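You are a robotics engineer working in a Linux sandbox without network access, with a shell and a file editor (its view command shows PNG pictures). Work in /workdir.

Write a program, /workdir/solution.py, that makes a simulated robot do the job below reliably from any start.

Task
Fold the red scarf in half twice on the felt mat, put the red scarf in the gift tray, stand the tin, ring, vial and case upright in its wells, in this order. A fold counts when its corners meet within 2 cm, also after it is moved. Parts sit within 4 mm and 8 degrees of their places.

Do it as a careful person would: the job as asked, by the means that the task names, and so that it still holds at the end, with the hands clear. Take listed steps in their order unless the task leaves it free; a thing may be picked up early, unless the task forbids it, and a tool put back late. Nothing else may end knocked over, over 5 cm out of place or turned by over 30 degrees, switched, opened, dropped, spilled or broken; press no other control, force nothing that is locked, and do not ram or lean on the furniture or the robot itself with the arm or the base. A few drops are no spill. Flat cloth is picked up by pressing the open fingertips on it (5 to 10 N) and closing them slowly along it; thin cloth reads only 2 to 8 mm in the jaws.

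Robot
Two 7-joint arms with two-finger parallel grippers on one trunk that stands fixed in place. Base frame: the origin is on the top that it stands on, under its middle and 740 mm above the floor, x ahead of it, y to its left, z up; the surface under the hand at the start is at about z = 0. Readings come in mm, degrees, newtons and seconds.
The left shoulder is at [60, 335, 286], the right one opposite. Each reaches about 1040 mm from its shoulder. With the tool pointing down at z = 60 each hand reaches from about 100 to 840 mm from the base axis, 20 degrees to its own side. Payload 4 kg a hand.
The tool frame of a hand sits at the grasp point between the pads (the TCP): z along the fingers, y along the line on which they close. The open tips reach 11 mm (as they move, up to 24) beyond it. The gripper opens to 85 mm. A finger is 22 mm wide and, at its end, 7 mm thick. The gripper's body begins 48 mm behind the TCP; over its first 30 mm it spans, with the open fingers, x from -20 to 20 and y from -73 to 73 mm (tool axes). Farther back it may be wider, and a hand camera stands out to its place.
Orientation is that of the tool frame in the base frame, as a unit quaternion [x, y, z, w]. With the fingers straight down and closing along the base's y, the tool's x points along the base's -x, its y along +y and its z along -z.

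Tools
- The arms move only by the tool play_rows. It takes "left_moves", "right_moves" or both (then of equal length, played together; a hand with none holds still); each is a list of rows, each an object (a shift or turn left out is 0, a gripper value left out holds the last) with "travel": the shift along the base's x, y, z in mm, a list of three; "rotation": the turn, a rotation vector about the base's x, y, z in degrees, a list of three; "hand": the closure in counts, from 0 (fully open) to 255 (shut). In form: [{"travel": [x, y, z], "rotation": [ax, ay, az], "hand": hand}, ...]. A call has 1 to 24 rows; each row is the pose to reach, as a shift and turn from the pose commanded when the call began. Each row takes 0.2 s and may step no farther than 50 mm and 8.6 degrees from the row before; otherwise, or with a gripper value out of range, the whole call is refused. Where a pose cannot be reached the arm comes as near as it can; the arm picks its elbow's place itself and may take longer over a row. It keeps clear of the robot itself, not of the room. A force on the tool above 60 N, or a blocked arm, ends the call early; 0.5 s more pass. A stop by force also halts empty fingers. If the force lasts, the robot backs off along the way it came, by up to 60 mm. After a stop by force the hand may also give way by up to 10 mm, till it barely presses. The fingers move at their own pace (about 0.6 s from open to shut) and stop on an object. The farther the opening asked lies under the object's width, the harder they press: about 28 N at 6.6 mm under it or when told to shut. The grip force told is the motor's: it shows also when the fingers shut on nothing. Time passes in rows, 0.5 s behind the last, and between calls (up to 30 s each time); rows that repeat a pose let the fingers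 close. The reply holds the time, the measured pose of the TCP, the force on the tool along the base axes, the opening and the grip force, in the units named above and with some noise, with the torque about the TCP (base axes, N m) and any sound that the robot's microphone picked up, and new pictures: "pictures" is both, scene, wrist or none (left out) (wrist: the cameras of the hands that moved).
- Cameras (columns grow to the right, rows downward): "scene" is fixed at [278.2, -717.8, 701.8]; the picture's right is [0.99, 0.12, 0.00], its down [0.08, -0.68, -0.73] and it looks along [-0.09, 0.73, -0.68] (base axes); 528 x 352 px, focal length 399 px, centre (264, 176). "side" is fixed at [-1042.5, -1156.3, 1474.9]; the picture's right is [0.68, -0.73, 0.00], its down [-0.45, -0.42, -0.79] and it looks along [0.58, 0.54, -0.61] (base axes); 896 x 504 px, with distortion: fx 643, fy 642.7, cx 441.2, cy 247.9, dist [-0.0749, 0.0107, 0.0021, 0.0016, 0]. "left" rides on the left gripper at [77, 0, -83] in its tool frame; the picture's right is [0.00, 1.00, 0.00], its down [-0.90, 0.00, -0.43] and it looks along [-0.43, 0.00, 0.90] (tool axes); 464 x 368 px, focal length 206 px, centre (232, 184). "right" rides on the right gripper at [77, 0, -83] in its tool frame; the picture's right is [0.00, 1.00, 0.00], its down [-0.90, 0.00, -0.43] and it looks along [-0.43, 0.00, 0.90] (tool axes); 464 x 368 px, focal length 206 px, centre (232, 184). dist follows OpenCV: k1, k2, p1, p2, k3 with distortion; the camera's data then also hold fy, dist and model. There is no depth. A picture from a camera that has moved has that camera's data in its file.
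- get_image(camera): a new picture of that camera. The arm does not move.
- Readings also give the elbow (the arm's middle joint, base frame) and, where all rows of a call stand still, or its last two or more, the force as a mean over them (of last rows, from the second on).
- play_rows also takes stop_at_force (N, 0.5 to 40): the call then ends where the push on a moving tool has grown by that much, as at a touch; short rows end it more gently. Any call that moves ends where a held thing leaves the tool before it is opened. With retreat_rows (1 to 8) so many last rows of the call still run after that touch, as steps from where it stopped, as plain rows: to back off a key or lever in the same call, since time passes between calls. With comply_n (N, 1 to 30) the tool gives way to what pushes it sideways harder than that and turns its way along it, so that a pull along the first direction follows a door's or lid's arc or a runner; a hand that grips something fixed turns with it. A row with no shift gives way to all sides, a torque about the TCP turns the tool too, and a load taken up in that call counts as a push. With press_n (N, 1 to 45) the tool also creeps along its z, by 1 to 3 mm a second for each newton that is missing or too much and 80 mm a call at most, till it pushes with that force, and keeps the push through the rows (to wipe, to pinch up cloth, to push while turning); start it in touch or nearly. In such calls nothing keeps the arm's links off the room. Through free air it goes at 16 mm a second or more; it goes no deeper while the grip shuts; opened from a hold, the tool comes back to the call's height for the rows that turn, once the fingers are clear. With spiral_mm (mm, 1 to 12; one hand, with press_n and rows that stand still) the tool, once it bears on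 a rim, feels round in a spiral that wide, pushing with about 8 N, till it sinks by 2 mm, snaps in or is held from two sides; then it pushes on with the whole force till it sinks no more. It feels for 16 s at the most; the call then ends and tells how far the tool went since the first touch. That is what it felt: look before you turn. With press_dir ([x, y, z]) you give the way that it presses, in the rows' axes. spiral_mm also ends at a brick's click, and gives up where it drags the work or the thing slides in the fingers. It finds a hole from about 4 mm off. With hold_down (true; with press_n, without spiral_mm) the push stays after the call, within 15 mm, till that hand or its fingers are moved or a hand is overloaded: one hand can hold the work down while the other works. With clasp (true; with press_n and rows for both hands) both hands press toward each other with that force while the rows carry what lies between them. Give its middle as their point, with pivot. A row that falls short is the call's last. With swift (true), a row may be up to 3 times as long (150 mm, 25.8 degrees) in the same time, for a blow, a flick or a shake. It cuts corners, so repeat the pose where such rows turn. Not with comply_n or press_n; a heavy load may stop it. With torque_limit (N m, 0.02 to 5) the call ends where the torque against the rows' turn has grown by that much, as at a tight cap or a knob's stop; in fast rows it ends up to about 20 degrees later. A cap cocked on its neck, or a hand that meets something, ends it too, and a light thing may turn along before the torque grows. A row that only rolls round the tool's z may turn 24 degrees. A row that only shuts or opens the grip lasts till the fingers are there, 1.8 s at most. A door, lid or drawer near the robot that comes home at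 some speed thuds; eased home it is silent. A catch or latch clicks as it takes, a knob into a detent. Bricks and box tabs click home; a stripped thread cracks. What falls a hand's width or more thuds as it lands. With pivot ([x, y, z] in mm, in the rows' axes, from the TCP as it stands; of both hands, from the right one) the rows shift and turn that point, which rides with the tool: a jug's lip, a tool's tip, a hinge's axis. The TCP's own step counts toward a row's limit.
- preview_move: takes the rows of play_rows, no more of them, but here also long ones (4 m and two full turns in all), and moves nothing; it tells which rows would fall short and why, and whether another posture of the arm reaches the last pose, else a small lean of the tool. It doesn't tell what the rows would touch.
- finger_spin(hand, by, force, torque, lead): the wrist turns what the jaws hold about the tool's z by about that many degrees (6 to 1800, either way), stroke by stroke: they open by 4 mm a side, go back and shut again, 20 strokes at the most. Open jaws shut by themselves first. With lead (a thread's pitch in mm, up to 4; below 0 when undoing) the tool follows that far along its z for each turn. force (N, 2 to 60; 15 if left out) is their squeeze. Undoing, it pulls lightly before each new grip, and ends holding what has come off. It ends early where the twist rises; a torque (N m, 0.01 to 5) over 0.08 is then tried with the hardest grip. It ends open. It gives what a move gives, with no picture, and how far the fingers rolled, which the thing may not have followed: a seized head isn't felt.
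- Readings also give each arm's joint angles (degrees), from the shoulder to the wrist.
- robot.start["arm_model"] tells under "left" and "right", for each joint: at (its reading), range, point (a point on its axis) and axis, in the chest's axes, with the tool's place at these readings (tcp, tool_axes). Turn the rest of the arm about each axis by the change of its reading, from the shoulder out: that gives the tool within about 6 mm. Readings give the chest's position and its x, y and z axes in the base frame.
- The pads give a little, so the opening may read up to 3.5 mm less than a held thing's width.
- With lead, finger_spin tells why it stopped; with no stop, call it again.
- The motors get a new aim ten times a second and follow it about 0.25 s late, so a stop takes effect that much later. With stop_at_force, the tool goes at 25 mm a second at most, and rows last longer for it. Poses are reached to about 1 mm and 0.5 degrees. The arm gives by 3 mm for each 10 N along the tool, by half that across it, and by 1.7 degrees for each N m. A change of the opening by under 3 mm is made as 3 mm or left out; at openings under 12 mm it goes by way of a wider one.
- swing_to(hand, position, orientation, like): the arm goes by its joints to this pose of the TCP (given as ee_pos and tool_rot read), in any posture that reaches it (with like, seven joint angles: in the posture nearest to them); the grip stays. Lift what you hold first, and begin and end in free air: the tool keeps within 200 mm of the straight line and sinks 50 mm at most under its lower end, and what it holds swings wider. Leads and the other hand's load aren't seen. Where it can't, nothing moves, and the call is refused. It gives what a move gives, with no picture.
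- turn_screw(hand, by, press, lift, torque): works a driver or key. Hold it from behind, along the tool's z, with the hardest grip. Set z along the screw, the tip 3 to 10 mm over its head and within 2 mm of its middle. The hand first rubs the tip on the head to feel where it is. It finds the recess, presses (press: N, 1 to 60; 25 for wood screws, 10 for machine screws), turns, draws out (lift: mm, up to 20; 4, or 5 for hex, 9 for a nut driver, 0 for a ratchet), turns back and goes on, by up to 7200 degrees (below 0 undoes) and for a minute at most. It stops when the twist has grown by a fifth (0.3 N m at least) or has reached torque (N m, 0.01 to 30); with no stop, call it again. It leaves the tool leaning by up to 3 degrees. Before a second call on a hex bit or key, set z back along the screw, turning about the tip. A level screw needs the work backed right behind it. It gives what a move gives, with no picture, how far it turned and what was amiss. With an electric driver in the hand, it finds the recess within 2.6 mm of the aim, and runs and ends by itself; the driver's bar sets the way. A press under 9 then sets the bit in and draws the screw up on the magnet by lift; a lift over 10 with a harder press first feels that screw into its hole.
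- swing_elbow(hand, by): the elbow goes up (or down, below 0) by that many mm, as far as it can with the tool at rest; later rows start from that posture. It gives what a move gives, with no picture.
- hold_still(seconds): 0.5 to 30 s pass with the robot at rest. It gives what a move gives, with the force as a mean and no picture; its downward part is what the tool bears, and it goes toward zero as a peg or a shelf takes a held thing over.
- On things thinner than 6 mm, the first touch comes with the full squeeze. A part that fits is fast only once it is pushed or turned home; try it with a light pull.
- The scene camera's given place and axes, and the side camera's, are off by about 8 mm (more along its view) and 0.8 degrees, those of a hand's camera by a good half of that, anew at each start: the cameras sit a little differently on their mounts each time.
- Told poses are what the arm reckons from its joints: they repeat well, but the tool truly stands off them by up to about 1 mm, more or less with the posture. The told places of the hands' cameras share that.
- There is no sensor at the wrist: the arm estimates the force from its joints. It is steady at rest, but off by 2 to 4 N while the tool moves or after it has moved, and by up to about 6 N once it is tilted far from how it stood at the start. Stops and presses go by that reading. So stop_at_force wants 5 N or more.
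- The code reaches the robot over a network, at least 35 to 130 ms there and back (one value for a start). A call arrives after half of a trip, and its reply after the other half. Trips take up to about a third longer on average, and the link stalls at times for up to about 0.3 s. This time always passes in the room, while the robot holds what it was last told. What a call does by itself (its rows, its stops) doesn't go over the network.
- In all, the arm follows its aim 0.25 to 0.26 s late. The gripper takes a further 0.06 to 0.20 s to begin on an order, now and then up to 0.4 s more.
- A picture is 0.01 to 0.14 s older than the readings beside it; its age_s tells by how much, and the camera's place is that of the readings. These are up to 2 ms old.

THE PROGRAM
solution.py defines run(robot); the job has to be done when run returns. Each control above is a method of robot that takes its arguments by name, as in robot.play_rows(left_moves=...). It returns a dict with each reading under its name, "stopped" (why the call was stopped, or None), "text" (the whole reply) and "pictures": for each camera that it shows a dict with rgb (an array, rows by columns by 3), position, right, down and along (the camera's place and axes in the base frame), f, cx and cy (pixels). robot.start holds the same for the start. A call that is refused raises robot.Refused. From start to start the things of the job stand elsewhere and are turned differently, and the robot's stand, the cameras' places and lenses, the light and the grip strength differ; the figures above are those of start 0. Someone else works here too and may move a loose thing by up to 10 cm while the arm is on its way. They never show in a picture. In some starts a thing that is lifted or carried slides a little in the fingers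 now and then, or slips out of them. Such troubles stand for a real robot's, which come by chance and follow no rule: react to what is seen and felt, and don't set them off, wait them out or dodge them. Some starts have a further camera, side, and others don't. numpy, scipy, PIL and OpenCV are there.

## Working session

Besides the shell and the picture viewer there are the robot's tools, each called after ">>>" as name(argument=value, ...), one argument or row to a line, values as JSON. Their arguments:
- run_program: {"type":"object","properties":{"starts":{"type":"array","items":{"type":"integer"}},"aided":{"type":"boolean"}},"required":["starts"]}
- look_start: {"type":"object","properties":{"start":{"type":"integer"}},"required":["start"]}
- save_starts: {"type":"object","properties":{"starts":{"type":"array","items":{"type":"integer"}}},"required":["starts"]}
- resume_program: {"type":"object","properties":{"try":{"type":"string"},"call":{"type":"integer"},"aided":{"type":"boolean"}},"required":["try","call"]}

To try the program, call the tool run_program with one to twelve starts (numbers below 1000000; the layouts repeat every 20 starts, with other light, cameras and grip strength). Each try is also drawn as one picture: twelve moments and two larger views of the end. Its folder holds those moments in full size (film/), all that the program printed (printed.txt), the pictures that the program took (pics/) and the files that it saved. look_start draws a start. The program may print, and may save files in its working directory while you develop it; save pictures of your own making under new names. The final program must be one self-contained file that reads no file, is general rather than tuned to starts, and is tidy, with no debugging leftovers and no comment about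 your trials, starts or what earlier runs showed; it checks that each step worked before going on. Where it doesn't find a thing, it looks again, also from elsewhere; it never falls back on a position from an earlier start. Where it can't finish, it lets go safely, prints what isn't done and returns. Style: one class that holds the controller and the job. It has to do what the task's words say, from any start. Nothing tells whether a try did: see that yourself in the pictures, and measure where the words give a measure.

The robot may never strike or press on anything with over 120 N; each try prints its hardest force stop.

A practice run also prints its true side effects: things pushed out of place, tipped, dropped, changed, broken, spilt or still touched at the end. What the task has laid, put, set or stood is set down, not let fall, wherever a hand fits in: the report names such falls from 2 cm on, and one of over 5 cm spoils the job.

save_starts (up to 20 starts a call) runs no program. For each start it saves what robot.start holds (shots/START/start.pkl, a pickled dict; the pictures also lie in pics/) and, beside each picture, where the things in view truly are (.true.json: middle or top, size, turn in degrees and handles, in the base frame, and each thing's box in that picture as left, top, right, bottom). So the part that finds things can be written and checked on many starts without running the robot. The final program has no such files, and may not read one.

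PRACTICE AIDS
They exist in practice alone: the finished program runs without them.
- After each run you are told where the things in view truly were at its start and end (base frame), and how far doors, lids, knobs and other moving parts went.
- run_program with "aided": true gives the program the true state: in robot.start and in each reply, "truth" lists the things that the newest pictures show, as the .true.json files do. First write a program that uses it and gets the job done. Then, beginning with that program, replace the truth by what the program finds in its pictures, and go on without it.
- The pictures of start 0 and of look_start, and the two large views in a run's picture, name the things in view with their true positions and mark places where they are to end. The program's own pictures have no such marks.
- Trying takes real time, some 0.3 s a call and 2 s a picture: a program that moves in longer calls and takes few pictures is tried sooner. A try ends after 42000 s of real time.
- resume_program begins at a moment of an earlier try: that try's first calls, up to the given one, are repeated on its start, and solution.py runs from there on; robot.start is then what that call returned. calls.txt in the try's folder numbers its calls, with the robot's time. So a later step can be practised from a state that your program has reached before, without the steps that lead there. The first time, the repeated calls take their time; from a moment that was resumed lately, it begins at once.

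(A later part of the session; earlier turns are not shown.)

```bash
cd /workdir && cat dev/p4_parts.py && cat dev/wrap.py && cat dev/exp19.py && cat cl.sh && diff <(sed -n '/def release/,/def report_bay/p' dev/core_185.py) <(sed -n '/def release/,/def report_bay/p' dev/core.py)
```

```text
    # ------------------------------------------------------------------ handling the parts

    def well(self, name):
        return self.insert[:2] + self.turned([PARTS[name][2], 0], self.insert[5])

    def study_wells(self):
        """Measures the insert from two sides and notes which parts stand in their wells. Gives the views."""
        for _ in range(3):
            self.rise("right", 130.0)
            above = self.within("right", self.insert[:2] + self.turned([10, 0], self.insert[5]), 240, 640)
            views = [self.view_from("right", above, 130.0, yaw + self.insert[5]) for yaw in (270, 180)]
            if all(views):
                pose, support = self.fit(views, "insert", self.snap(views[0], "insert", self.insert, 12)[0])
                if support > 0.45:
                    self.insert = pose
                    seated = [name for name in PARTS if name in self.done + [self.astray] and self.seated(name, views)]
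                    self.done = [step for step in self.done if step not in PARTS] + seated
                    return views
            self.find_tray()
        raise RuntimeError("the wells cannot be made out")

    def seated(self, name, views):
        """Whether a part stands on the floor of its well."""
        home = np.r_[self.well(name), WELL_FLOOR, 0, 0, self.insert[5]]
        pose, support = self.fit(views, name, home, free=(0, 1, 2), reaches=(4, 3, 2))
        self.report(name, home, pose, support)
        return support > 0.6 and np.linalg.norm(pose[:2] - home[:2]) < 3.5 and pose[2] < WELL_FLOOR + HIGH[name]

    def report(self, *args):
        pass

    def search(self, name, mistaken):
        """Looks at the table round the tray, from one place after the other, until the part seems to show."""
        def fresh(place):
            return all(np.linalg.norm(place - other) > 25 for other in mistaken)

        self.rise("right", 200.0)
        best = LIKELY
        for offset in ((120, -70), (-60, -110), (260, -110), (60, 90), (-200, -80), (330, 60)):
            point = self.within("right", self.insert[:2] + self.turned(offset, self.insert[5]), 320, 600)
            view = np.linalg.norm(point) > 230 and self.view_from(
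                "right", point, 330.0, 180.0 + self.bearing(point - self.shoulder["right"][:2]))
            if not view:
                continue
            for other in PARTS:
                if other not in self.done:
                    pose, support = self.find_part(view, other, fresh)
                    if support > (best if other == name else SURE[other] + 0.1):
                        self.loose[other], best = pose, support if other == name else best
            if best > SURE[name] + 0.1:
                break
        return name in self.loose

    def holding(self, name, foot, yaw, tilt):
        """The pose of the hand that holds a part with its foot here: the fingers leave its lowest 10 mm free."""
        rot = self.tool(yaw, tilt)
        c, s = self.heading(abs(tilt))
        return foot + (10.5 + 11 * s + 8 * c) * UP - (self.tip(PARTS[name][0]) - 8) * rot.apply(UP), rot

    def crowding(self, name, pos, rot):
        """How near the open hand comes to the other parts, the tray and the robot's own posts; 0 when clear."""
        half = PARTS[name][0] / 2 + OPEN_BY / 2 + 4
        balls = np.array([[x, s * half, 14, 5] for x in (-7, 7) for s in (-1, 1)]
                         + [[0, s * 55, -62, 24] for s in (-1, 1)] + [[84, s * 12, -86, 16] for s in (-1, 1)], float)
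        spots = pos + rot.apply(balls[:, :3])
        posts = [(pose[:2], PARTS[other][0] * (0.7 if other == "case" else 0.5), PARTS[other][1])
                 for other, pose in self.loose.items() if other != name]
        posts += [(self.shoulder["right"][:2], 55, 400), (self.chest[:2], 60, 900)]
        gaps = [np.maximum(np.linalg.norm(spots[:, :2] - place, axis=1) - radius, spots[:, 2] - top)
                for place, radius, top in posts]
        x, y = self.turned(spots[:, :2] - self.insert[:2], -self.insert[5]).T
        gaps.append(np.max([np.abs(x) - 109, np.abs(y - 107) - 150, spots[:, 2] - 30], 0))
        return float(np.clip(10 + balls[:, 3] - np.min(gaps, 0), 0, None).sum())

    def plan(self, name, pose, ruled_out):
        """Yaw at the part, yaw at the well and the tilt kept between them, so that the part stays upright."""
        def awkward(foot, yaw, tilt):
            pos, rot = self.holding(name, foot, yaw, tilt)
            twist = (yaw - self.bearing(self.wrist("right", pos, rot))) % 360
            return 10 * (self.strain("right", pos, rot) + max(0, abs(twist - 180) - 160))

        seat = np.r_[self.well(name), WELL_FLOOR]
        plans = []
        for tilt in range(0, 37, 3):
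            drop = min((self.insert[5] + a for a in (180, 0)), key=lambda yaw: awkward(seat, yaw, tilt))
            for yaw in (pose[5] + np.arange(0, 360, 90) if name == "case" else np.arange(0, 360, 15)):
                if all(abs((yaw - other + 180) % 360 - 180) > 20 for other in ruled_out):
                    cost = (tilt + awkward(seat, drop, tilt) + awkward(pose[:3], yaw, tilt)
                            + 3 * self.crowding(name, *self.holding(name, pose[:3], yaw, tilt))
                            + 6 * abs(self.heading(yaw - self.insert[5])[0]) + 0.01 * abs(yaw % 360 - 200))
                    plans.append((cost, yaw, drop, tilt))
        if not plans:
            raise RuntimeError(f"the hand cannot get at the {name}")
        return min(plans)[1:]

    def approach(self, name):
        """Comes down over a part, look by look, following it if it is moved. Gives the grasp that fits, or None."""
        mistaken, ruled_out, plan, planned, level = [], [], None, None, 0
        for _ in range(24):
            if name not in self.loose and not self.search(name, mistaken):
                return None
            pose = self.loose[name]
            if plan is None or np.linalg.norm(pose[:2] - planned[:2]) > 8:
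                plan, planned, level = self.plan(name, pose, ruled_out), pose, 0
            yaw, drop, tilt = plan
            yaw += (pose[5] - planned[5] + 45) % 90 - 45
            pos, rot = self.holding(name, pose[:3], yaw, tilt)
            if level == len(HOVERS):
                return pose, yaw, drop, tilt
            self.rise("right", pos[2] + HOVERS[level])
            if not self.travel("right", pos + HOVERS[level] * UP, rot, grip=PARTS[name][0] + OPEN_BY):
                ruled_out.append(yaw)
                plan = None
                continue
            seen, support = self.find_part(self.look("right"), name, lambda place: np.linalg.norm(place - pose[:2]) < 130)
            self.report(name, pose, seen, support)
            if support < SURE[name]:
                if level == 0:
                    mistaken.append(pose[:2])
                del self.loose[name]
                plan, ruled_out = None, []
                continue
            self.loose[name] = seen
            level += np.linalg.norm(seen[:2] - pose[:2]) < (8 if level == 0 else 2.5)
        return None

    def holds(self, name):
        return abs(self.width("right") - PARTS[name][0] + 1.5) < 3.5 and self.now["right_grip_force"] > 6

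    def in_hand(self, name, foot, turn):
        """Measures how far the held part has slid down. Gives its foot in the tool's frame; None if gone or askew."""
        view, rot = self.look("right"), self.ori("right")
        if not self.holds(name):
            return None
        expected = np.r_[self.pos("right") + rot.apply(foot), 0, 0, self.bearing(rot.apply([0, 1, 0])) + turn]
        pose, support = max((self.fit([view], name, expected - [0, 0, slid, 0, 0, 0], free=(2,))
                             for slid in (0, 4, 8, 12)), key=lambda found: found[1])
        self.report(name, expected, pose, support)
        return rot.inv().apply(pose[:3] - self.pos("right")) if support > 0.3 else None

    def set_down(self):
        """Lowers the hand until what it holds, or a finger, bears on something, and lets go."""
        if self.now["right_grip_force"] > 6 and self.width("right") > 10:
            self.move({"right": [np.r_[self.pos("right")[:2], 22.0]]}, step=4.0, stop_at_force=6.0)
        self.grip(["right"], self.width("right") + 7)
        self.move({"right": [self.pos("right") + 30 * UP]}, step=10.0)

    def pick(self, name, pose, yaw, tilt):
        """Grips a part and lifts it. Gives its foot in the tool's frame, or None."""
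        width = PARTS[name][0]
        pos, rot = self.holding(name, pose[:3], yaw, tilt)
        self.move({"right": [(pos + (HOVERS[-1] - 4) * UP, rot)]})
        if self.move({"right": [(pos, rot)]}, step=6.0, stop_at_force=8.0):
            self.grip(["right"], width - np.interp(self.strength["right"], (20, 32), (9, 2)))
            if self.holds(name):
                foot = self.ori("right").inv().apply(pose[:3] - self.pos("right")) * (1, 0, 1)
                self.move({"right": [pos + CARRY * UP]}, step=12.0)
                held = self.in_hand(name, foot, 0.0)
                if held is not None and np.linalg.norm(held - foot) < 4:
                    return foot
                self.set_down()
        self.grip(["right"], width + OPEN_BY)
        return None

    def carry(self, name, foot, place, rot):
        """Takes the held part over a place, as low as the things on its way allow. Tells whether it arrives."""
        way = np.array([pos[:2] for pos, _ in self.orbit("right", np.r_[place, CARRY] - rot.apply(foot), rot, 20.0)])
        tops = [CARRY - 12]
        for other, (width, height, _) in PARTS.items():
            at = self.well(other) if other in self.done else self.loose.get(other, way[0])[:2]
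            if other != name and np.linalg.norm(way - at, axis=1).min() < 0.7 * (width + PARTS[name][0]) + 15:
                tops.append(height + WELL_FLOOR * (other in self.done))
        goal = np.r_[place, max(tops) + 12] - rot.apply(foot)
        self.rise("right", goal[2])
        return self.move({"right": self.orbit("right", goal, rot, 20.0)}) and self.holds(name)

    def seat(self, name, foot, rot):
        """Sets the part that is held over its well into it, and lets go."""
        def hand(z):
            return np.r_[self.well(name), z] - rot.apply(foot), rot

        self.move({"right": [hand(INSERT_TOP + 20)]}, step=12.0)
        held = self.in_hand(name, foot, 0.0)
        if held is not None and np.linalg.norm(held - foot) > 3:
            foot = held
        if self.holds(name):
            self.move({"right": [hand(INSERT_TOP + 6)]}, step=12.0)
            self.move({"right": [hand(WELL_FLOOR - 1.5)]}, step=2.0, stop_at_force=6.0)
        if self.holds(name) and self.pos("right")[2] > hand(WELL_FLOOR + 2.5)[0][2]:
            self.rows({"right": [{}] * 3}, press_n=10.0, press_dir=[0, 0, -1], spiral_mm=4.0)
        clear = np.r_[self.turned([0, max(0.0, PARTS[name][0] - 32) / 9], self.insert[5]), 0.5]     # of the tray's wall
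        self.rows({"right": [{"hand": self.counts(PARTS[name][0] + 5), "travel": clear.tolist()}] * 3})
        self.move({"right": [self.pos("right") + 36 * UP]}, step=9.0)

    def stand(self, name, views):
        """One try at standing a part in its well."""
        grasp = self.approach(name)
        if grasp is None:
            raise RuntimeError(f"the {name} is not in sight")
        pose, yaw, drop, tilt = grasp
        foot = self.pick(name, pose, yaw, tilt)
        if foot is None:
            return
        self.astray, rot = name, self.tool(drop, tilt)
        del self.loose[name]
        if self.carry(name, foot, self.well(name), rot):
            self.seat(name, foot, rot)
        else:
            self.set_down()

    def stand_parts(self):
        for _ in range(14):
            views = self.study_wells()
            waiting = [name for name in PARTS if name not in self.done]
            if not waiting:
                return
            self.stand(waiting[0], views)
        raise RuntimeError("the parts do not stay in their wells")

    # ------------------------------------------------------------------ the job

    def let_go(self):
        """Sets down whatever a hand still holds, opens the jaws and lifts the hands."""
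        for side in SIDES:
            try:
                if self.now[side + "_grip_force"] > 5 and self.width(side) > 0.25:
                    self.move({side: [np.r_[self.pos(side)[:2], 30.0]]}, step=10.0, stop_at_force=8.0)
                self.grip([side], min(85.0, self.width(side) + 25))
                self.rise(side, 200.0)
            except self.robot.Refused as refusal:
                print(f"The {side} hand could not be cleared: {refusal}")

    def work(self):
        try:
            self.survey()
            crease, angle = self.fold_once()
            self.done.append("first fold")
            corner = self.fold_again(crease, angle)
            self.done.append("second fold")
            self.stow_scarf(corner, angle)
            self.done.append("scarf in the tray")
            self.stand_parts()
            self.rise("right", 220.0)
            print("The scarf lies folded in the tray and the four parts stand in their wells.")
        except (RuntimeError, self.robot.Refused) as trouble:
            self.let_go()
            missing = [step for step in ("first fold", "second fold", "scarf in the tray", *PARTS)
                       if step not in self.done]
            print(f"Stopped: {trouble}. Not done: {', '.join(missing)}.")


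def run(robot):
    Job(robot).work()
"""Logging subclass for practice runs; the truth is only written down, never used."""
import os,time,pickle,sys,traceback,numpy as np
from PIL import Image
import core
from core import *
_f=open('log.txt','w')
def log(*a): _f.write(' '.join(str(x) for x in a)+'\n'); _f.flush()
import re
START=int((re.findall(r'start(\d+)',os.getcwd()) or [0])[-1])
def ri(v): return str(np.round(np.array(v,float)).astype(int).tolist()).replace(' ','')
def r1(v): return str(np.round(np.array(v,float),1).tolist()).replace(' ','')
NAMES=dict(tin='hair pin tin',ring='wooden scarf ring',vial='glitter vial',case='brooch case')
SKIP={'call','rows','follow','move','press','grip','travel','round_shoulder','swing','rise','view_from','look','carry_cloth','carry','<listcomp>','<dictcomp>','<genexpr>'}
class W(Job):
    n=0
    def __init__(s,robot):
        super().__init__(robot); s.truth={}; s.note(robot.start); s.last={}
    def note(s,o):
        for x in o.get('truth',[]) or []: s.truth[x['name']+('_top' if 'top' in x else '')]=dict(x,n=s.n)
    def tag(s):
        f=sys._getframe(2)
        while f.f_code.co_name in SKIP: f=f.f_back
        return f.f_code.co_name
    def call(s,name,**k):
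        t=time.time(); s.n+=1; tag=s.tag()
        try: o=super().call(name,**k)
        except s.robot.Refused as e:
            log(f'[{s.n} {tag} {name}] REFUSED',e); raise
        line=f"[{s.n} {tag} {name.replace('play_rows','')}] r{time.time()-t:.0f} t={o.get('clock')}"
        for h in SIDES:
            if h+'_moves' in k or k.get('hand')==h: line+=f" {h[0]}{r1(o[h+'_ee_pos'])} F{ri(o[h+'_contact_force'])} w{o[h+'_width']} g{o[h+'_grip_force']:.0f} q{ri(o[h+'_joint angles'])}"
        s.note(o)
        for x in o.get('truth',[]) or []:
            if x['name']=='red scarf': d=f" S{ri(x['own_corners'])} top{x['top_z']:.0f} op{x['lies_open']}"
            elif x['name'] in NAMES.values() or (x['name']=='gift tray' and 'centre' in x): d=f" {x['name'].split()[-1]}{ri(x['centre'])}y{x['yaw']:.0f}t{x['tilt']:.0f}"
            else: continue
            if s.last.get(x['name'])!=d: line+=d; s.last[x['name']]=d
        log(line,*[l for l in o['text'].split('\n') if not l.startswith(('clock','left_','right_','chest','left joints allow','right joints allow','left mean','right mean','picture'))])
        for cam,p in (o.get('pictures') or {}).items():
            f=f'v{s.n:03d}_{tag}_{cam}'; Image.fromarray(np.asarray(p['rgb'],np.uint8)).save(f+'.png')
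            pickle.dump({**{a:b for a,b in p.items() if a!='rgb'},'ee':o.get(cam+'_ee_pos'),'rot':o.get(cam+'_tool_rot'),'w':o.get(cam+'_width'),'truth':s.truth,'mount':s.mount.get(cam),'cast':s.cast.get(cam),'insert':s.insert,'done':list(s.done),'astray':s.astray},open(f+'.pkl','wb'))
        return o
    def corners(s): return np.array(s.truth['red scarf']['own_corners']) if 'red scarf' in s.truth else None
    def spread(s,name,ref=None):
        C=s.corners()
        if C is None: return
        t=s.truth['red scarf']; D=max(np.linalg.norm(C[i]-C[j]) for i in range(4) for j in range(i))
        log('R',name,ri(C[:,:2]-(C[:,:2].mean(0) if ref is None else ref)),'z',ri(C[:,2]),'max',round(D),'top',round(t['top_z']),'op',t['lies_open'])
    def study_scarf(s,side,views):
        super().study_scarf(side,views); log('R scarf',side,r1(s.scarf[side]),'mount',r1(s.mount[side]))
    def ridge(s,h,o):
        r=super().ridge(h,o); log('R ridge',h,round(r,1),s.width(h)); return r
    def pinch(s,spots,*a):
        log('R var',s.strength['left'],s.strength['right']); super().pinch(spots,*a); log('R pinch',[s.width(h) for h in spots],'g',[s.now[h+'_grip_force'] for h in spots])
    def intool(s,name):
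        C=s.corners()
        if C is None: return
        T=s.ori('right').inv().apply(C-s.pos('right')); D=max(np.linalg.norm(C[i]-C[j]) for i in range(4) for j in range(i))
        log('R',name,ri(T[:,[0,2]]),'max',round(D),'w',s.width('left'),s.width('right'),'mid',ri(np.array(s.truth['red scarf']['centre'])-(s.pos('left')+s.pos('right'))/2))
    def open_edge(s,*a):
        r=super().open_edge(*a); s.spread('flip '+ri(r[1]),r[0]); s.c=r[0]; return r
    def red_share(s,*a):
        r=super().red_share(*a); s.spread(f'lifted {r:.2f} w{s.width("left")}',s.c); return r
    def take_corners(s,*a):
        super().take_corners(*a); s.intool('held')
    def release(s,*a):
        s.intool('laid'); super().release(*a)
    def smooth(s,*a):
        s.spread('combed'); super().smooth(*a)
    def report_bay(s,x,y): log('R bay',ri([x.min(),x.max(),y.min()-BAY,y.max()-BAY]))
    def cloth_only(s):
        try:
            s.survey(); O,a=s.fold_once(); s.stow_scarf(s.fold_again(O,a),a)
        except (RuntimeError,s.robot.Refused) as e: s.let_go(); print(e)
    def fold_once(s):
        O,a=super().fold_once(); C=s.corners()
        if C is not None: log('R lay1',ri(C[:,0]-O[0]),'d',ri((C[0]-C[3])[:2]),ri((C[1]-C[2])[:2]))
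        return O,a
    def flip_shift(s,far,near,*a):
        r=super().flip_shift(far,near,*a); log('R seen',r1(far),r1(near),'shift',r1(r)); return r
    def stow_scarf(s,*a):
        try: super().stow_scarf(*a)
        finally: s.spread('tray')
    def study_wells(s):
        v=super().study_wells(); tr=s.truth.get('gift tray'); out=[]
        for name in PARTS:
            t=s.truth.get(NAMES[name])
            if t and tr and (name in s.done or name==s.astray): out.append(f"{name}{'+' if name in s.done else '-'}{ri(np.array(t['centre'])-np.r_[tr['centre'][:2]+s.turned([PARTS[name][2],-107],tr['yaw']+90),8+PARTS[name][1]/2])}t{t['tilt']:.0f}")
        log('R wells',r1(s.insert[[0,1,5]]),*out); return v
    def plan(s,name,*a):
        r=super().plan(name,*a); log('R plan',name,ri(a[0][:2]),ri(r)); return r
    def report(s,name,expected,pose,support):
        t=s.truth.get(NAMES[name])
        log('R',sys._getframe(1).f_code.co_name,name,'seen',r1((pose-expected)[:3]) if pose is not None else None,round(support,2),*(['true',r1(np.array(t['centre'])-[0,0,PARTS[name][1]/2]-expected[:3]),'tilt',t['tilt']] if t else []))
    def let_go(s):
        log('R FAIL',traceback.format_exc().strip().split('\n')[-1]); super().let_go()
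    def parts_only(s):
        try:
            s.survey(); s.stand_parts()
            s.rise('right',220.)
        except (RuntimeError,s.robot.Refused) as e: s.let_go(); print(e)
from exp15 import *
def tips(s,name):
    C=s.corners(); D=max(np.linalg.norm(C[i]-C[j]) for i in range(4) for j in range(i))
    log('R',name,ri(np.c_[C[:,:2]-s.held,C[:,2]]),'max',round(D),'mid',ri(s.in_tray_frame(np.array(s.truth['red scarf']['centre']))-[0,BAY]),'top',s.truth['red scarf']['top_z'],'F',ri(s.now['right_contact_force']))
def spread(s,x,y,z=10.,force=4.,w=70.,yaw=90.,shift=0.,rows=6):
    p=np.r_[s.held+[x,y],z]; _,rot=s.leaning('right',p+24*UP,yaw,toward=90.); f=rot.apply(UP); log('R f',r1(f))
    lift=10*np.linalg.norm(f[:2])*UP
    at=lambda q,wd=0.:(q-s.tip(wd)*f+lift,rot)
    s.move({'right':[at(p+[12,0,45])]},grip=0.); s.move({'right':[at(p+[5,0,20]),at(p)]},step=8.)
    if force: s.press({'right':[{}]*4},force)
    tips(s,'down z%.1f'%((s.pos('right')+24*f-lift)[2]))
    R=[{'hand':s.counts(v),'travel':(f*(24-s.tip(v))+[shift*v/w,0,0]).tolist()} for v in np.linspace(0,w,rows+1)[1:]]
    s.press({'right':R},force) if force else s.rows({'right':R})
    tips(s,'open z%.1f'%((s.pos('right')+s.tip(w)*f-lift)[2]))
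    s.move({'right':[s.pos('right')+50*UP]},step=12.); tips(s,'after')
def run(robot):
    s=resumed(robot,src='200'); s.held=(s.pos('right')+24*s.ori('right').apply(UP))[:2]-[20,0]
    log('R held',ri(s.in_tray_frame(s.held)-[0,BAY]),'f',r1(s.ori('right').apply(UP))); tips(s,'start')
    exec(open('/tmp/variant').read())
    s.move({'right':[s.pos('right')+[20,0,30]]},grip=85.); s.look('right')
python3 lg.py $1 '^R (var|ridge|pinch|lay1|flip|lifted|held|laid|combed|bay|tray|FAIL)' | sed 's/ op 0.*//; s/^R //; s/RuntimeError: //; s/ g \[.*//' | awk '/^==/{printf "\n%s",$2; next} /^(var|pinch|lay1)/{$1=""; printf "%s;",$0; next} /^ridge/{printf " %s%s",substr($2,1,1),$3; next} /^bay/{printf " %s",$0; next} {printf "\n   %s",$0}'; echo
13c13
<         self.pat([shifted(held, *place) for place in ((12, 0, 55), (5, -5, 40), (-23, -14, 9), (-23, -14, 60))], square)
---
>         self.smooth(shifted(held, 8, -3, 10), square)
15,19c15,21
<     def pat(self, stroke, square):
<         _, rot = self.leaning("right", stroke[2] + self.tip(0) * UP, square)
<         fingers = rot.apply(UP)
<         path = [(point - self.tip(0) * fingers + 10 * np.linalg.norm(fingers[:2]) * UP, rot) for point in stroke]
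<         if not (self.move({"right": path[:1]}, grip=0.0) and self.move({"right": path[1:]}, step=12.0)):
---
>     def smooth(self, point, square):
>         """Sets the shut fingertips down by the open corner and parts them: that flattens it and drags nothing."""
>         _, rot = self.leaning("right", point + self.tip(0) * UP, square, toward=square)
>         fingers, ahead = rot.apply(UP), np.r_[self.heading(square - 90), 0]
>         down = point - self.tip(0) * fingers + 10 * np.linalg.norm(fingers[:2]) * UP
>         if not (self.move({"right": [(down + 12 * ahead + 45 * UP, rot)]}, grip=0.0)
>                 and self.move({"right": [down + 5 * ahead + 20 * UP, down]}, step=8.0)):
20a23,26
>         self.press({"right": [{}] * 4}, 4.0)
>         self.press({"right": [{"hand": self.counts(w), "travel": (fingers * (self.tip(0) - self.tip(w))).tolist()}
>                               for w in np.linspace(0, 70, 7)[1:]]}, 4.0)
>         self.move({"right": [self.pos("right") + 50 * UP]}, step=12.0)
```

```bash
cd /workdir && cat dev/p2_vision.py && cat dev/full_wrapper.py dev/cloth_wrapper.py
```

```text
    # ------------------------------------------------------------------ pictures

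    @staticmethod
    def develop(picture):
        """A view: the picture's tones and the camera as the arm tells it."""
        rgb = np.asarray(picture["rgb"], np.float32)
        logs = np.log(cv2.GaussianBlur(rgb, (0, 0), 0.6) + 6)
        return {"tones": np.dstack([logs.mean(2), logs[..., 0] - logs[..., 1], logs[..., 2] - logs[..., 1]]),
                "redness": rgb[..., 0] - rgb[..., 1],
                "told": (np.array(picture["position"], float),
                         np.array([picture[k] for k in ("right", "down", "along")], float).T),
                "f": picture["f"], "centre": np.array([picture["cx"], picture["cy"]]) - 0.5}

    @staticmethod
    def mounted(view, mount):
        """The view with its camera corrected by a shift and a turn on its mount."""
        eye, axes = view["told"]
        return dict(view, eye=eye + axes @ mount[:3], axes=axes @ Rot.from_rotvec(np.radians(mount[3:])).as_matrix())

    def look(self, side):
        view = self.develop(self.rows({side: [{}]}, pictures="wrist")["pictures"][side])
        if side not in self.cast:
            self.learn_cast(side, view)
        view["tones"] -= self.cast.get(side, 0.0)
        return self.mounted(view, self.mount[side])

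    def learn_cast(self, side, view):
        """Takes the colour cast of a camera and the light from the felt round the scarf, once that shows."""
        scarf = self.cloth(view)
        felt = cv2.dilate(scarf, np.ones((25, 25), np.uint8)) > cv2.dilate(scarf, np.ones((9, 9), np.uint8))
        if scarf.sum() > 3000:
            self.cast[side] = (np.median(view["tones"][felt], 0) - FELT) * (RED + BLUE)

    @staticmethod
    def project(view, points):
        local = (points - view["eye"]) @ view["axes"]
        return view["f"] * local[..., :2] / np.maximum(local[..., 2:], 1e-3) + view["centre"]

    @staticmethod
    def ground(view, pixels, z):
        """Where the rays through these pixels meet the level z; rays that do not go down end far away."""
        rays = np.c_[(pixels - view["centre"]) / view["f"], np.ones(len(pixels))] @ view["axes"].T
        return view["eye"][:2] + rays[:, :2] * (z - view["eye"][2]) / np.minimum(rays[:, 2:], -1e-3)

    @staticmethod
    def sample(image, pixels):
        """Values between the pixels; NaN outside the picture."""
        if image.ndim == 3:
            return np.stack([Job.sample(image[..., k], pixels) for k in range(3)], -1)
        return map_coordinates(image, [pixels[..., 1], pixels[..., 0]], order=1, cval=np.nan)

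    @staticmethod
    def heading(angle):
        return np.array([np.cos(np.radians(angle)), np.sin(np.radians(angle))])

    @staticmethod
    def bearing(vector):
        return float(np.degrees(np.arctan2(vector[1], vector[0])))

    @staticmethod
    def turned(vectors, angle):
        c, s = Job.heading(angle)
        return np.asarray(vectors, float) @ np.array([[c, s], [-s, c]])

    # ------------------------------------------------------------------ seeing the scarf

    @staticmethod
    def cloth(view):
        """Mask of the largest red patch, with the dots of its pattern filled."""
        tones = view["tones"]
        red = ((tones[..., 1] > 0.65) & (tones[..., 2] > -0.25)).astype(np.uint8)
        red = cv2.morphologyEx(red, cv2.MORPH_CLOSE, np.ones((9, 9), np.uint8))
        patches = cv2.findContours(red, cv2.RETR_EXTERNAL, cv2.CHAIN_APPROX_NONE)[0]
        mask = np.zeros_like(red)
        if patches:
            cv2.drawContours(mask, [max(patches, key=cv2.contourArea)], 0, 1, -1)
        return mask

    def hem(self, view):
        """Pixels, to a fraction, at which the scarf borders on the mat."""
        contours = cv2.findContours(self.cloth(view), cv2.RETR_EXTERNAL, cv2.CHAIN_APPROX_NONE)[0]
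        if not contours or len(contours[0]) < 40:
            return np.empty((0, 2))
        border = contours[0][:, 0].astype(float)
        along = np.roll(border, -4, 0) - np.roll(border, 4, 0)
        outward = np.c_[-along[:, 1], along[:, 0]] / np.maximum(np.linalg.norm(along, axis=1), 1e-6)[:, None]
        probes = border[:, None] + np.arange(-3, 3.01, 0.5)[:, None] * outward[:, None]
        redness, tones = self.sample(view["redness"], probes), self.sample(view["tones"], probes)
        inner, outer = redness[:, :3].max(1), redness[:, -1]
        on_mat = ((tones[:, -1, 0] > tones[:, 0, 0] - 0.35) & (tones[:, -1, 1] < 0.25) & (tones[:, -1, 2] > -0.35)
                  & (inner - outer > 20))
        share = np.clip((redness - outer[:, None]) / np.maximum(inner - outer, 1)[:, None], 0, 1)
        return (border + (0.5 * share[:, 3:].sum(1) - 1.75)[:, None] * outward)[on_mat]

    def flat_scarf(self, views):
        """Rough middle and angle of the flat scarf, or None unless all of it shows."""
        points = np.vstack([self.ground(v, self.hem(v), MAT) for v in views]).astype(np.float32)
        if len(points) < 100:
            return None
        middle, size, angle = cv2.minAreaRect(points)
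        if np.abs(np.array(size) - SCARF).max() > 30:
            return None
        return np.r_[middle, (angle + 45) % 90 - 45]

    def calibrate(self, views, square):
        """Finds the camera's mount and the scarf's square that agree best with its hem in all views."""
        hems = [self.hem(v)[::2] for v in views]

        def misfit(x):
            points = np.vstack([self.ground(self.mounted(v, x[:6]), h, MAT) for v, h in zip(views, hems)])
            return np.r_[np.abs(self.turned(points - x[6:8], -x[8])).max(1) - x[9] / 2, x[:3] / 5, x[3:6] / 0.5]

        rough = least_squares(misfit, np.r_[np.zeros(6), square, SCARF], loss="soft_l1", f_scale=5)
        fine = least_squares(misfit, rough.x, loss="cauchy", f_scale=0.6)
        errors = np.split(np.abs(fine.fun[:-6]), np.cumsum([len(h) for h in hems])[:-1])
        return fine.x[:6], fine.x[6:9], max(np.percentile(e, 70) for e in errors if len(e))

    # ------------------------------------------------------------------ seeing rigid things
    # A thing is drawn as edge points: place, direction, and the mix of tones that rises by 1 to the right of it.

    @staticmethod
    def arc(radius, z, rise, middle=(0.0, 0.0), toward=0.0, span=360.0, count=32):
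        angles = np.radians(toward + ((np.arange(count) + 0.5) / count - 0.5) * span)
        c, s = np.cos(angles), np.sin(angles)
        return np.c_[middle[0] + radius * c, middle[1] + radius * s, np.full(count, z), -s, c, np.zeros(count),
                     np.tile(rise, (count, 1))]

    @staticmethod
    def stroke(start, end, rise, count=8):
        start, span = np.array(start, float), np.subtract(end, start)
        return np.c_[start + np.linspace(0.14, 0.86, count)[:, None] * span,
                     np.tile(np.r_[span / np.linalg.norm(span), rise], (count, 1))]

    def flanks(self, radius, height, toward, rise):
        """The two sides of an upright cylinder that is seen from this bearing; the tones rise inward."""
        flank = radius * self.heading(toward + 90)
        return np.vstack([self.stroke(np.r_[flank, height], np.r_[flank, 0], rise, 6),
                          self.stroke(np.r_[-flank, 0], np.r_[-flank, height], rise, 6)])

    def square(self, side, z, rises, middle=(0.0, 0.0)):
        corners = [np.r_[self.heading(90 * k - 45) * side / 2 ** 0.5 + middle, z] for k in range(5)]
        return np.vstack([self.stroke(a, b, rise, 10) for a, b, rise in zip(corners, corners[1:], rises)])

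    def drawing(self, name, eye):
        """The edges of a thing, in its own frame, that a camera at eye sees."""
        if name == "tin":
            return np.vstack([self.arc(24.1, 25.0, -BLUE / 0.13 - LIGHT / 0.3), self.arc(20.5, 25.0, -RED / 0.08)])
        near = self.bearing(eye)
        if name == "ring":
            return np.vstack([self.arc(10.55, 26.3, LIGHT / 0.3, count=24), self.flanks(16.2, 25, near, (RED - BLUE) / 0.1),
                              self.arc(15.2, 1.0, (BLUE - RED) / 0.15, toward=near, span=170, count=12),
                              self.arc(16.2, 25.0, (BLUE - RED) / 0.08, toward=near + 180, span=170, count=6)])
        if name == "vial":
            return np.vstack([self.arc(8.6, 31.3, (-RED - 0.2 * LIGHT) / 0.2, toward=near, span=130, count=16),
                              self.arc(9.85, 41.4, -LIGHT / 0.15, toward=near, span=170, count=12),
                              self.flanks(11.1, 30, near, -(RED + 0.2 * LIGHT) / 0.15)])
        if name == "case":
            walls = [eye[:2] @ self.heading(90 * k) > 22 + 0.05 * eye[2] for k in range(4)]
            return self.square(44.0, 29.0, [-LIGHT / 0.3 if shows else (RED - BLUE) / 0.35 for shows in walls])
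        edges = [self.stroke((106, 41.4, INSERT_TOP), (-106, 41.4, INSERT_TOP), (LIGHT - RED) / 0.3, 24)]
        for part, (width, _, place) in PARTS.items():
            if part in self.done:
                seat = np.r_[place, 0, WELL_FLOOR, np.zeros(6)]
                edges.append(self.drawing(part, eye - seat[:3]) + seat)
            elif part == self.astray:
                continue
            elif part == "case":
                edges.append(self.square(width + 2, INSERT_TOP, [LIGHT / 0.12] * 4, (place, 0)))
            else:
                edges.append(self.arc(width / 2 + 1, INSERT_TOP, LIGHT / 0.12, (place, 0)))
        return np.vstack(edges)

    @staticmethod
    def attitude(pose):
        return Rot.from_euler("zyx", pose[:2:-1], degrees=True)

    def seen_edges(self, view, name, pose):
        return self.drawing(name, self.attitude(pose).inv().apply(view["eye"] - pose[:3]))

    def imaged(self, view, edges, pose):
        """Pixels of the edge points of a thing at this pose, and the normals there."""
        turn = self.attitude(pose).as_matrix().T
        points = edges[:, :3] @ turn + pose[:3]
        pixels = self.project(view, points)
        along = self.project(view, points + 0.5 * edges[:, 3:6] @ turn) - pixels
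        return pixels, np.c_[-along[:, 1], along[:, 0]] / np.maximum(np.linalg.norm(along, axis=1), 1e-9)[:, None]

    def contrast(self, view, edges, pixels, normals):
        step = self.sample(view["tones"], pixels + normals) - self.sample(view["tones"], pixels - normals)
        return np.nan_to_num((step * edges[:, 6:]).sum(-1))

    def snap(self, view, name, pose, reach):
        """Slides a thing's drawing over the picture by up to reach pixels; gives the best pose and its support."""
        edges = self.seen_edges(view, name, pose)
        pixels, normals = self.imaged(view, edges, pose)
        grid = np.arange(-reach, reach + 0.1, max(1.0, reach / 8))
        shifts = np.stack(np.meshgrid(grid, grid), -1).reshape(-1, 2)
        support = np.clip(self.contrast(view, edges, pixels + shifts[:, None], normals), -1, 1).mean(1)
        level = pose[2] + edges[:, 2].mean()
        anchor = self.project(view, np.r_[pose[:2], level])
        place = self.ground(view, anchor + shifts[[support.argmax()]], level)[0]
        return np.r_[place, pose[2:]], support.max()

    def fit(self, views, name, pose, free=None, reaches=(4, 2)):
        """Draws a thing onto the nearest edges in the views; gives its pose and the share of it that shows."""
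        pose = np.array(pose, float)
        free = list(free or ((0, 1, 5) if name in ("case", "insert") else (0, 1)))
        for reach in reaches:
            matches = []
            for view in views:
                edges = self.seen_edges(view, name, pose)
                pixels, normals = self.imaged(view, edges, pose)
                steps = np.arange(-reach - 0.5, reach + 0.51, 0.5)
                rise = self.contrast(view, edges, pixels + steps[:, None, None] * normals, normals)
                best = (rise * np.exp(-0.5 * (steps[:, None] / reach) ** 2))[1:-1].argmax(0) + 1
                before, peak, after = (rise[best + k, np.arange(len(best))] for k in (-1, 0, 1))
                nudge = np.clip(0.25 * (after - before) / np.maximum(2 * peak - before - after, 1e-6), -0.5, 0.5)
                matches.append((view, edges, pixels + (steps[best] + nudge)[:, None] * normals, normals,
                                np.sqrt(np.clip(peak, 0, 1))))

            def misfit(change, start=pose, matches=matches):
                trial = start.copy()
                trial[free] += change
                return np.concatenate([((self.imaged(v, e, trial)[0] - found) * n).sum(1) * weight
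                                       for v, e, found, n, weight in matches] + [change / 100])

            pose[free] += least_squares(misfit, np.zeros(len(free)), loss="cauchy", f_scale=reach / 5).x
        rises = [self.contrast(v, e, *self.imaged(v, e, pose)) for v, e, *_ in matches]
        return pose, float(np.clip(np.concatenate(rises), -1, 1).mean())

    def find_insert(self, view):
        """Pose of the purple insert, its y toward the tray's bay, or None."""
        tones = view["tones"]
        purple = ((tones[..., 1] > 0.17) & (tones[..., 1] < 0.55) & (tones[..., 2] > 0.11)).astype(np.uint8)
        purple = cv2.morphologyEx(purple, cv2.MORPH_OPEN, np.ones((3, 3), np.uint8))
        for patch in cv2.findContours(purple, cv2.RETR_EXTERNAL, cv2.CHAIN_APPROX_NONE)[0]:
            points = self.ground(view, patch[:, 0].astype(float), INSERT_TOP).astype(np.float32)
            middle, size, angle = cv2.minAreaRect(points)
            if 180 < max(size) < 230 and 50 < min(size) < 100:
                angle += 90 * (size[1] > size[0])
                starts = [self.snap(view, "insert", np.r_[middle, 0, 0, 0, (a + 180) % 360 - 180], 8)[0]
                          for a in (angle, angle + 180)]
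                pose, support = max((self.fit([view], "insert", p) for p in starts), key=lambda found: found[1])
                if support > 0.35:
                    return pose
        return None

    def in_tray_frame(self, points):
        return self.turned(points[..., :2] - self.insert[:2], -self.insert[5])

    def on_table(self, place):
        """Whether a part could stand here: round the tray, clear of it and of the robot's posts."""
        x, y = self.in_tray_frame(place)
        return (abs(x) < 450 and -300 < y < 260 and not (abs(x) < 115 and -50 < y < 262)
                and min(np.linalg.norm(place - post[:2]) for post in (self.chest, self.shoulder["right"])) > 60)

    def blobs(self, view, name, level):
        """Places, on this level, of the patches that have a part's colour and size; the clearest first."""
        tone, size, _, reds, blues = CUES[name]
        size *= view["f"] / (view["eye"][2] - level)
        cue = (view["tones"] @ tone).astype(np.float32)
        peaks = cv2.GaussianBlur(cue, (0, 0), 0.5 * size) - cv2.GaussianBlur(cue, (0, 0), 1.2 * size)
        _, red, blue = cv2.split(cv2.GaussianBlur(view["tones"], (0, 0), 1.0))
        tinted = (reds[0] < red) & (red < reds[1]) & (blues[0] < blue) & (blue < blues[1])
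        rows, columns = np.nonzero((peaks == maximum_filter(peaks, 7)) & (peaks > 0.02) & tinted)
        return self.ground(view, np.c_[columns, rows][np.argsort(-peaks[rows, columns])].astype(float), level)

    def find_part(self, view, name, allowed):
        """Pose and support of the likeliest upright part at the places on the table that are allowed."""
        reach = round(12 * view["f"] / (view["eye"][2] - CUES[name][2]))
        yaws = range(0, 90, 10) if name == "case" else (0,)
        places = [place for place in self.blobs(view, name, CUES[name][2]) if self.on_table(place) and allowed(place)]
        starts = [self.snap(view, name, np.r_[place, 0, 0, 0, yaw], reach)
                  for place in places[:36 // len(yaws)] for yaw in yaws]
        fits = [self.fit([view], name, pose) for pose, _ in sorted(starts, key=lambda start: -start[1])[:3]]
        return max(fits, key=lambda found: found[1], default=(None, 0.0))
import sys; sys.path.insert(0,'/workdir/dev')
from wrap import *
def run(robot): W(robot).work()
import sys; sys.path.insert(0,'/workdir/dev')
from wrap import *
def run(robot): W(robot).cloth_only()
```

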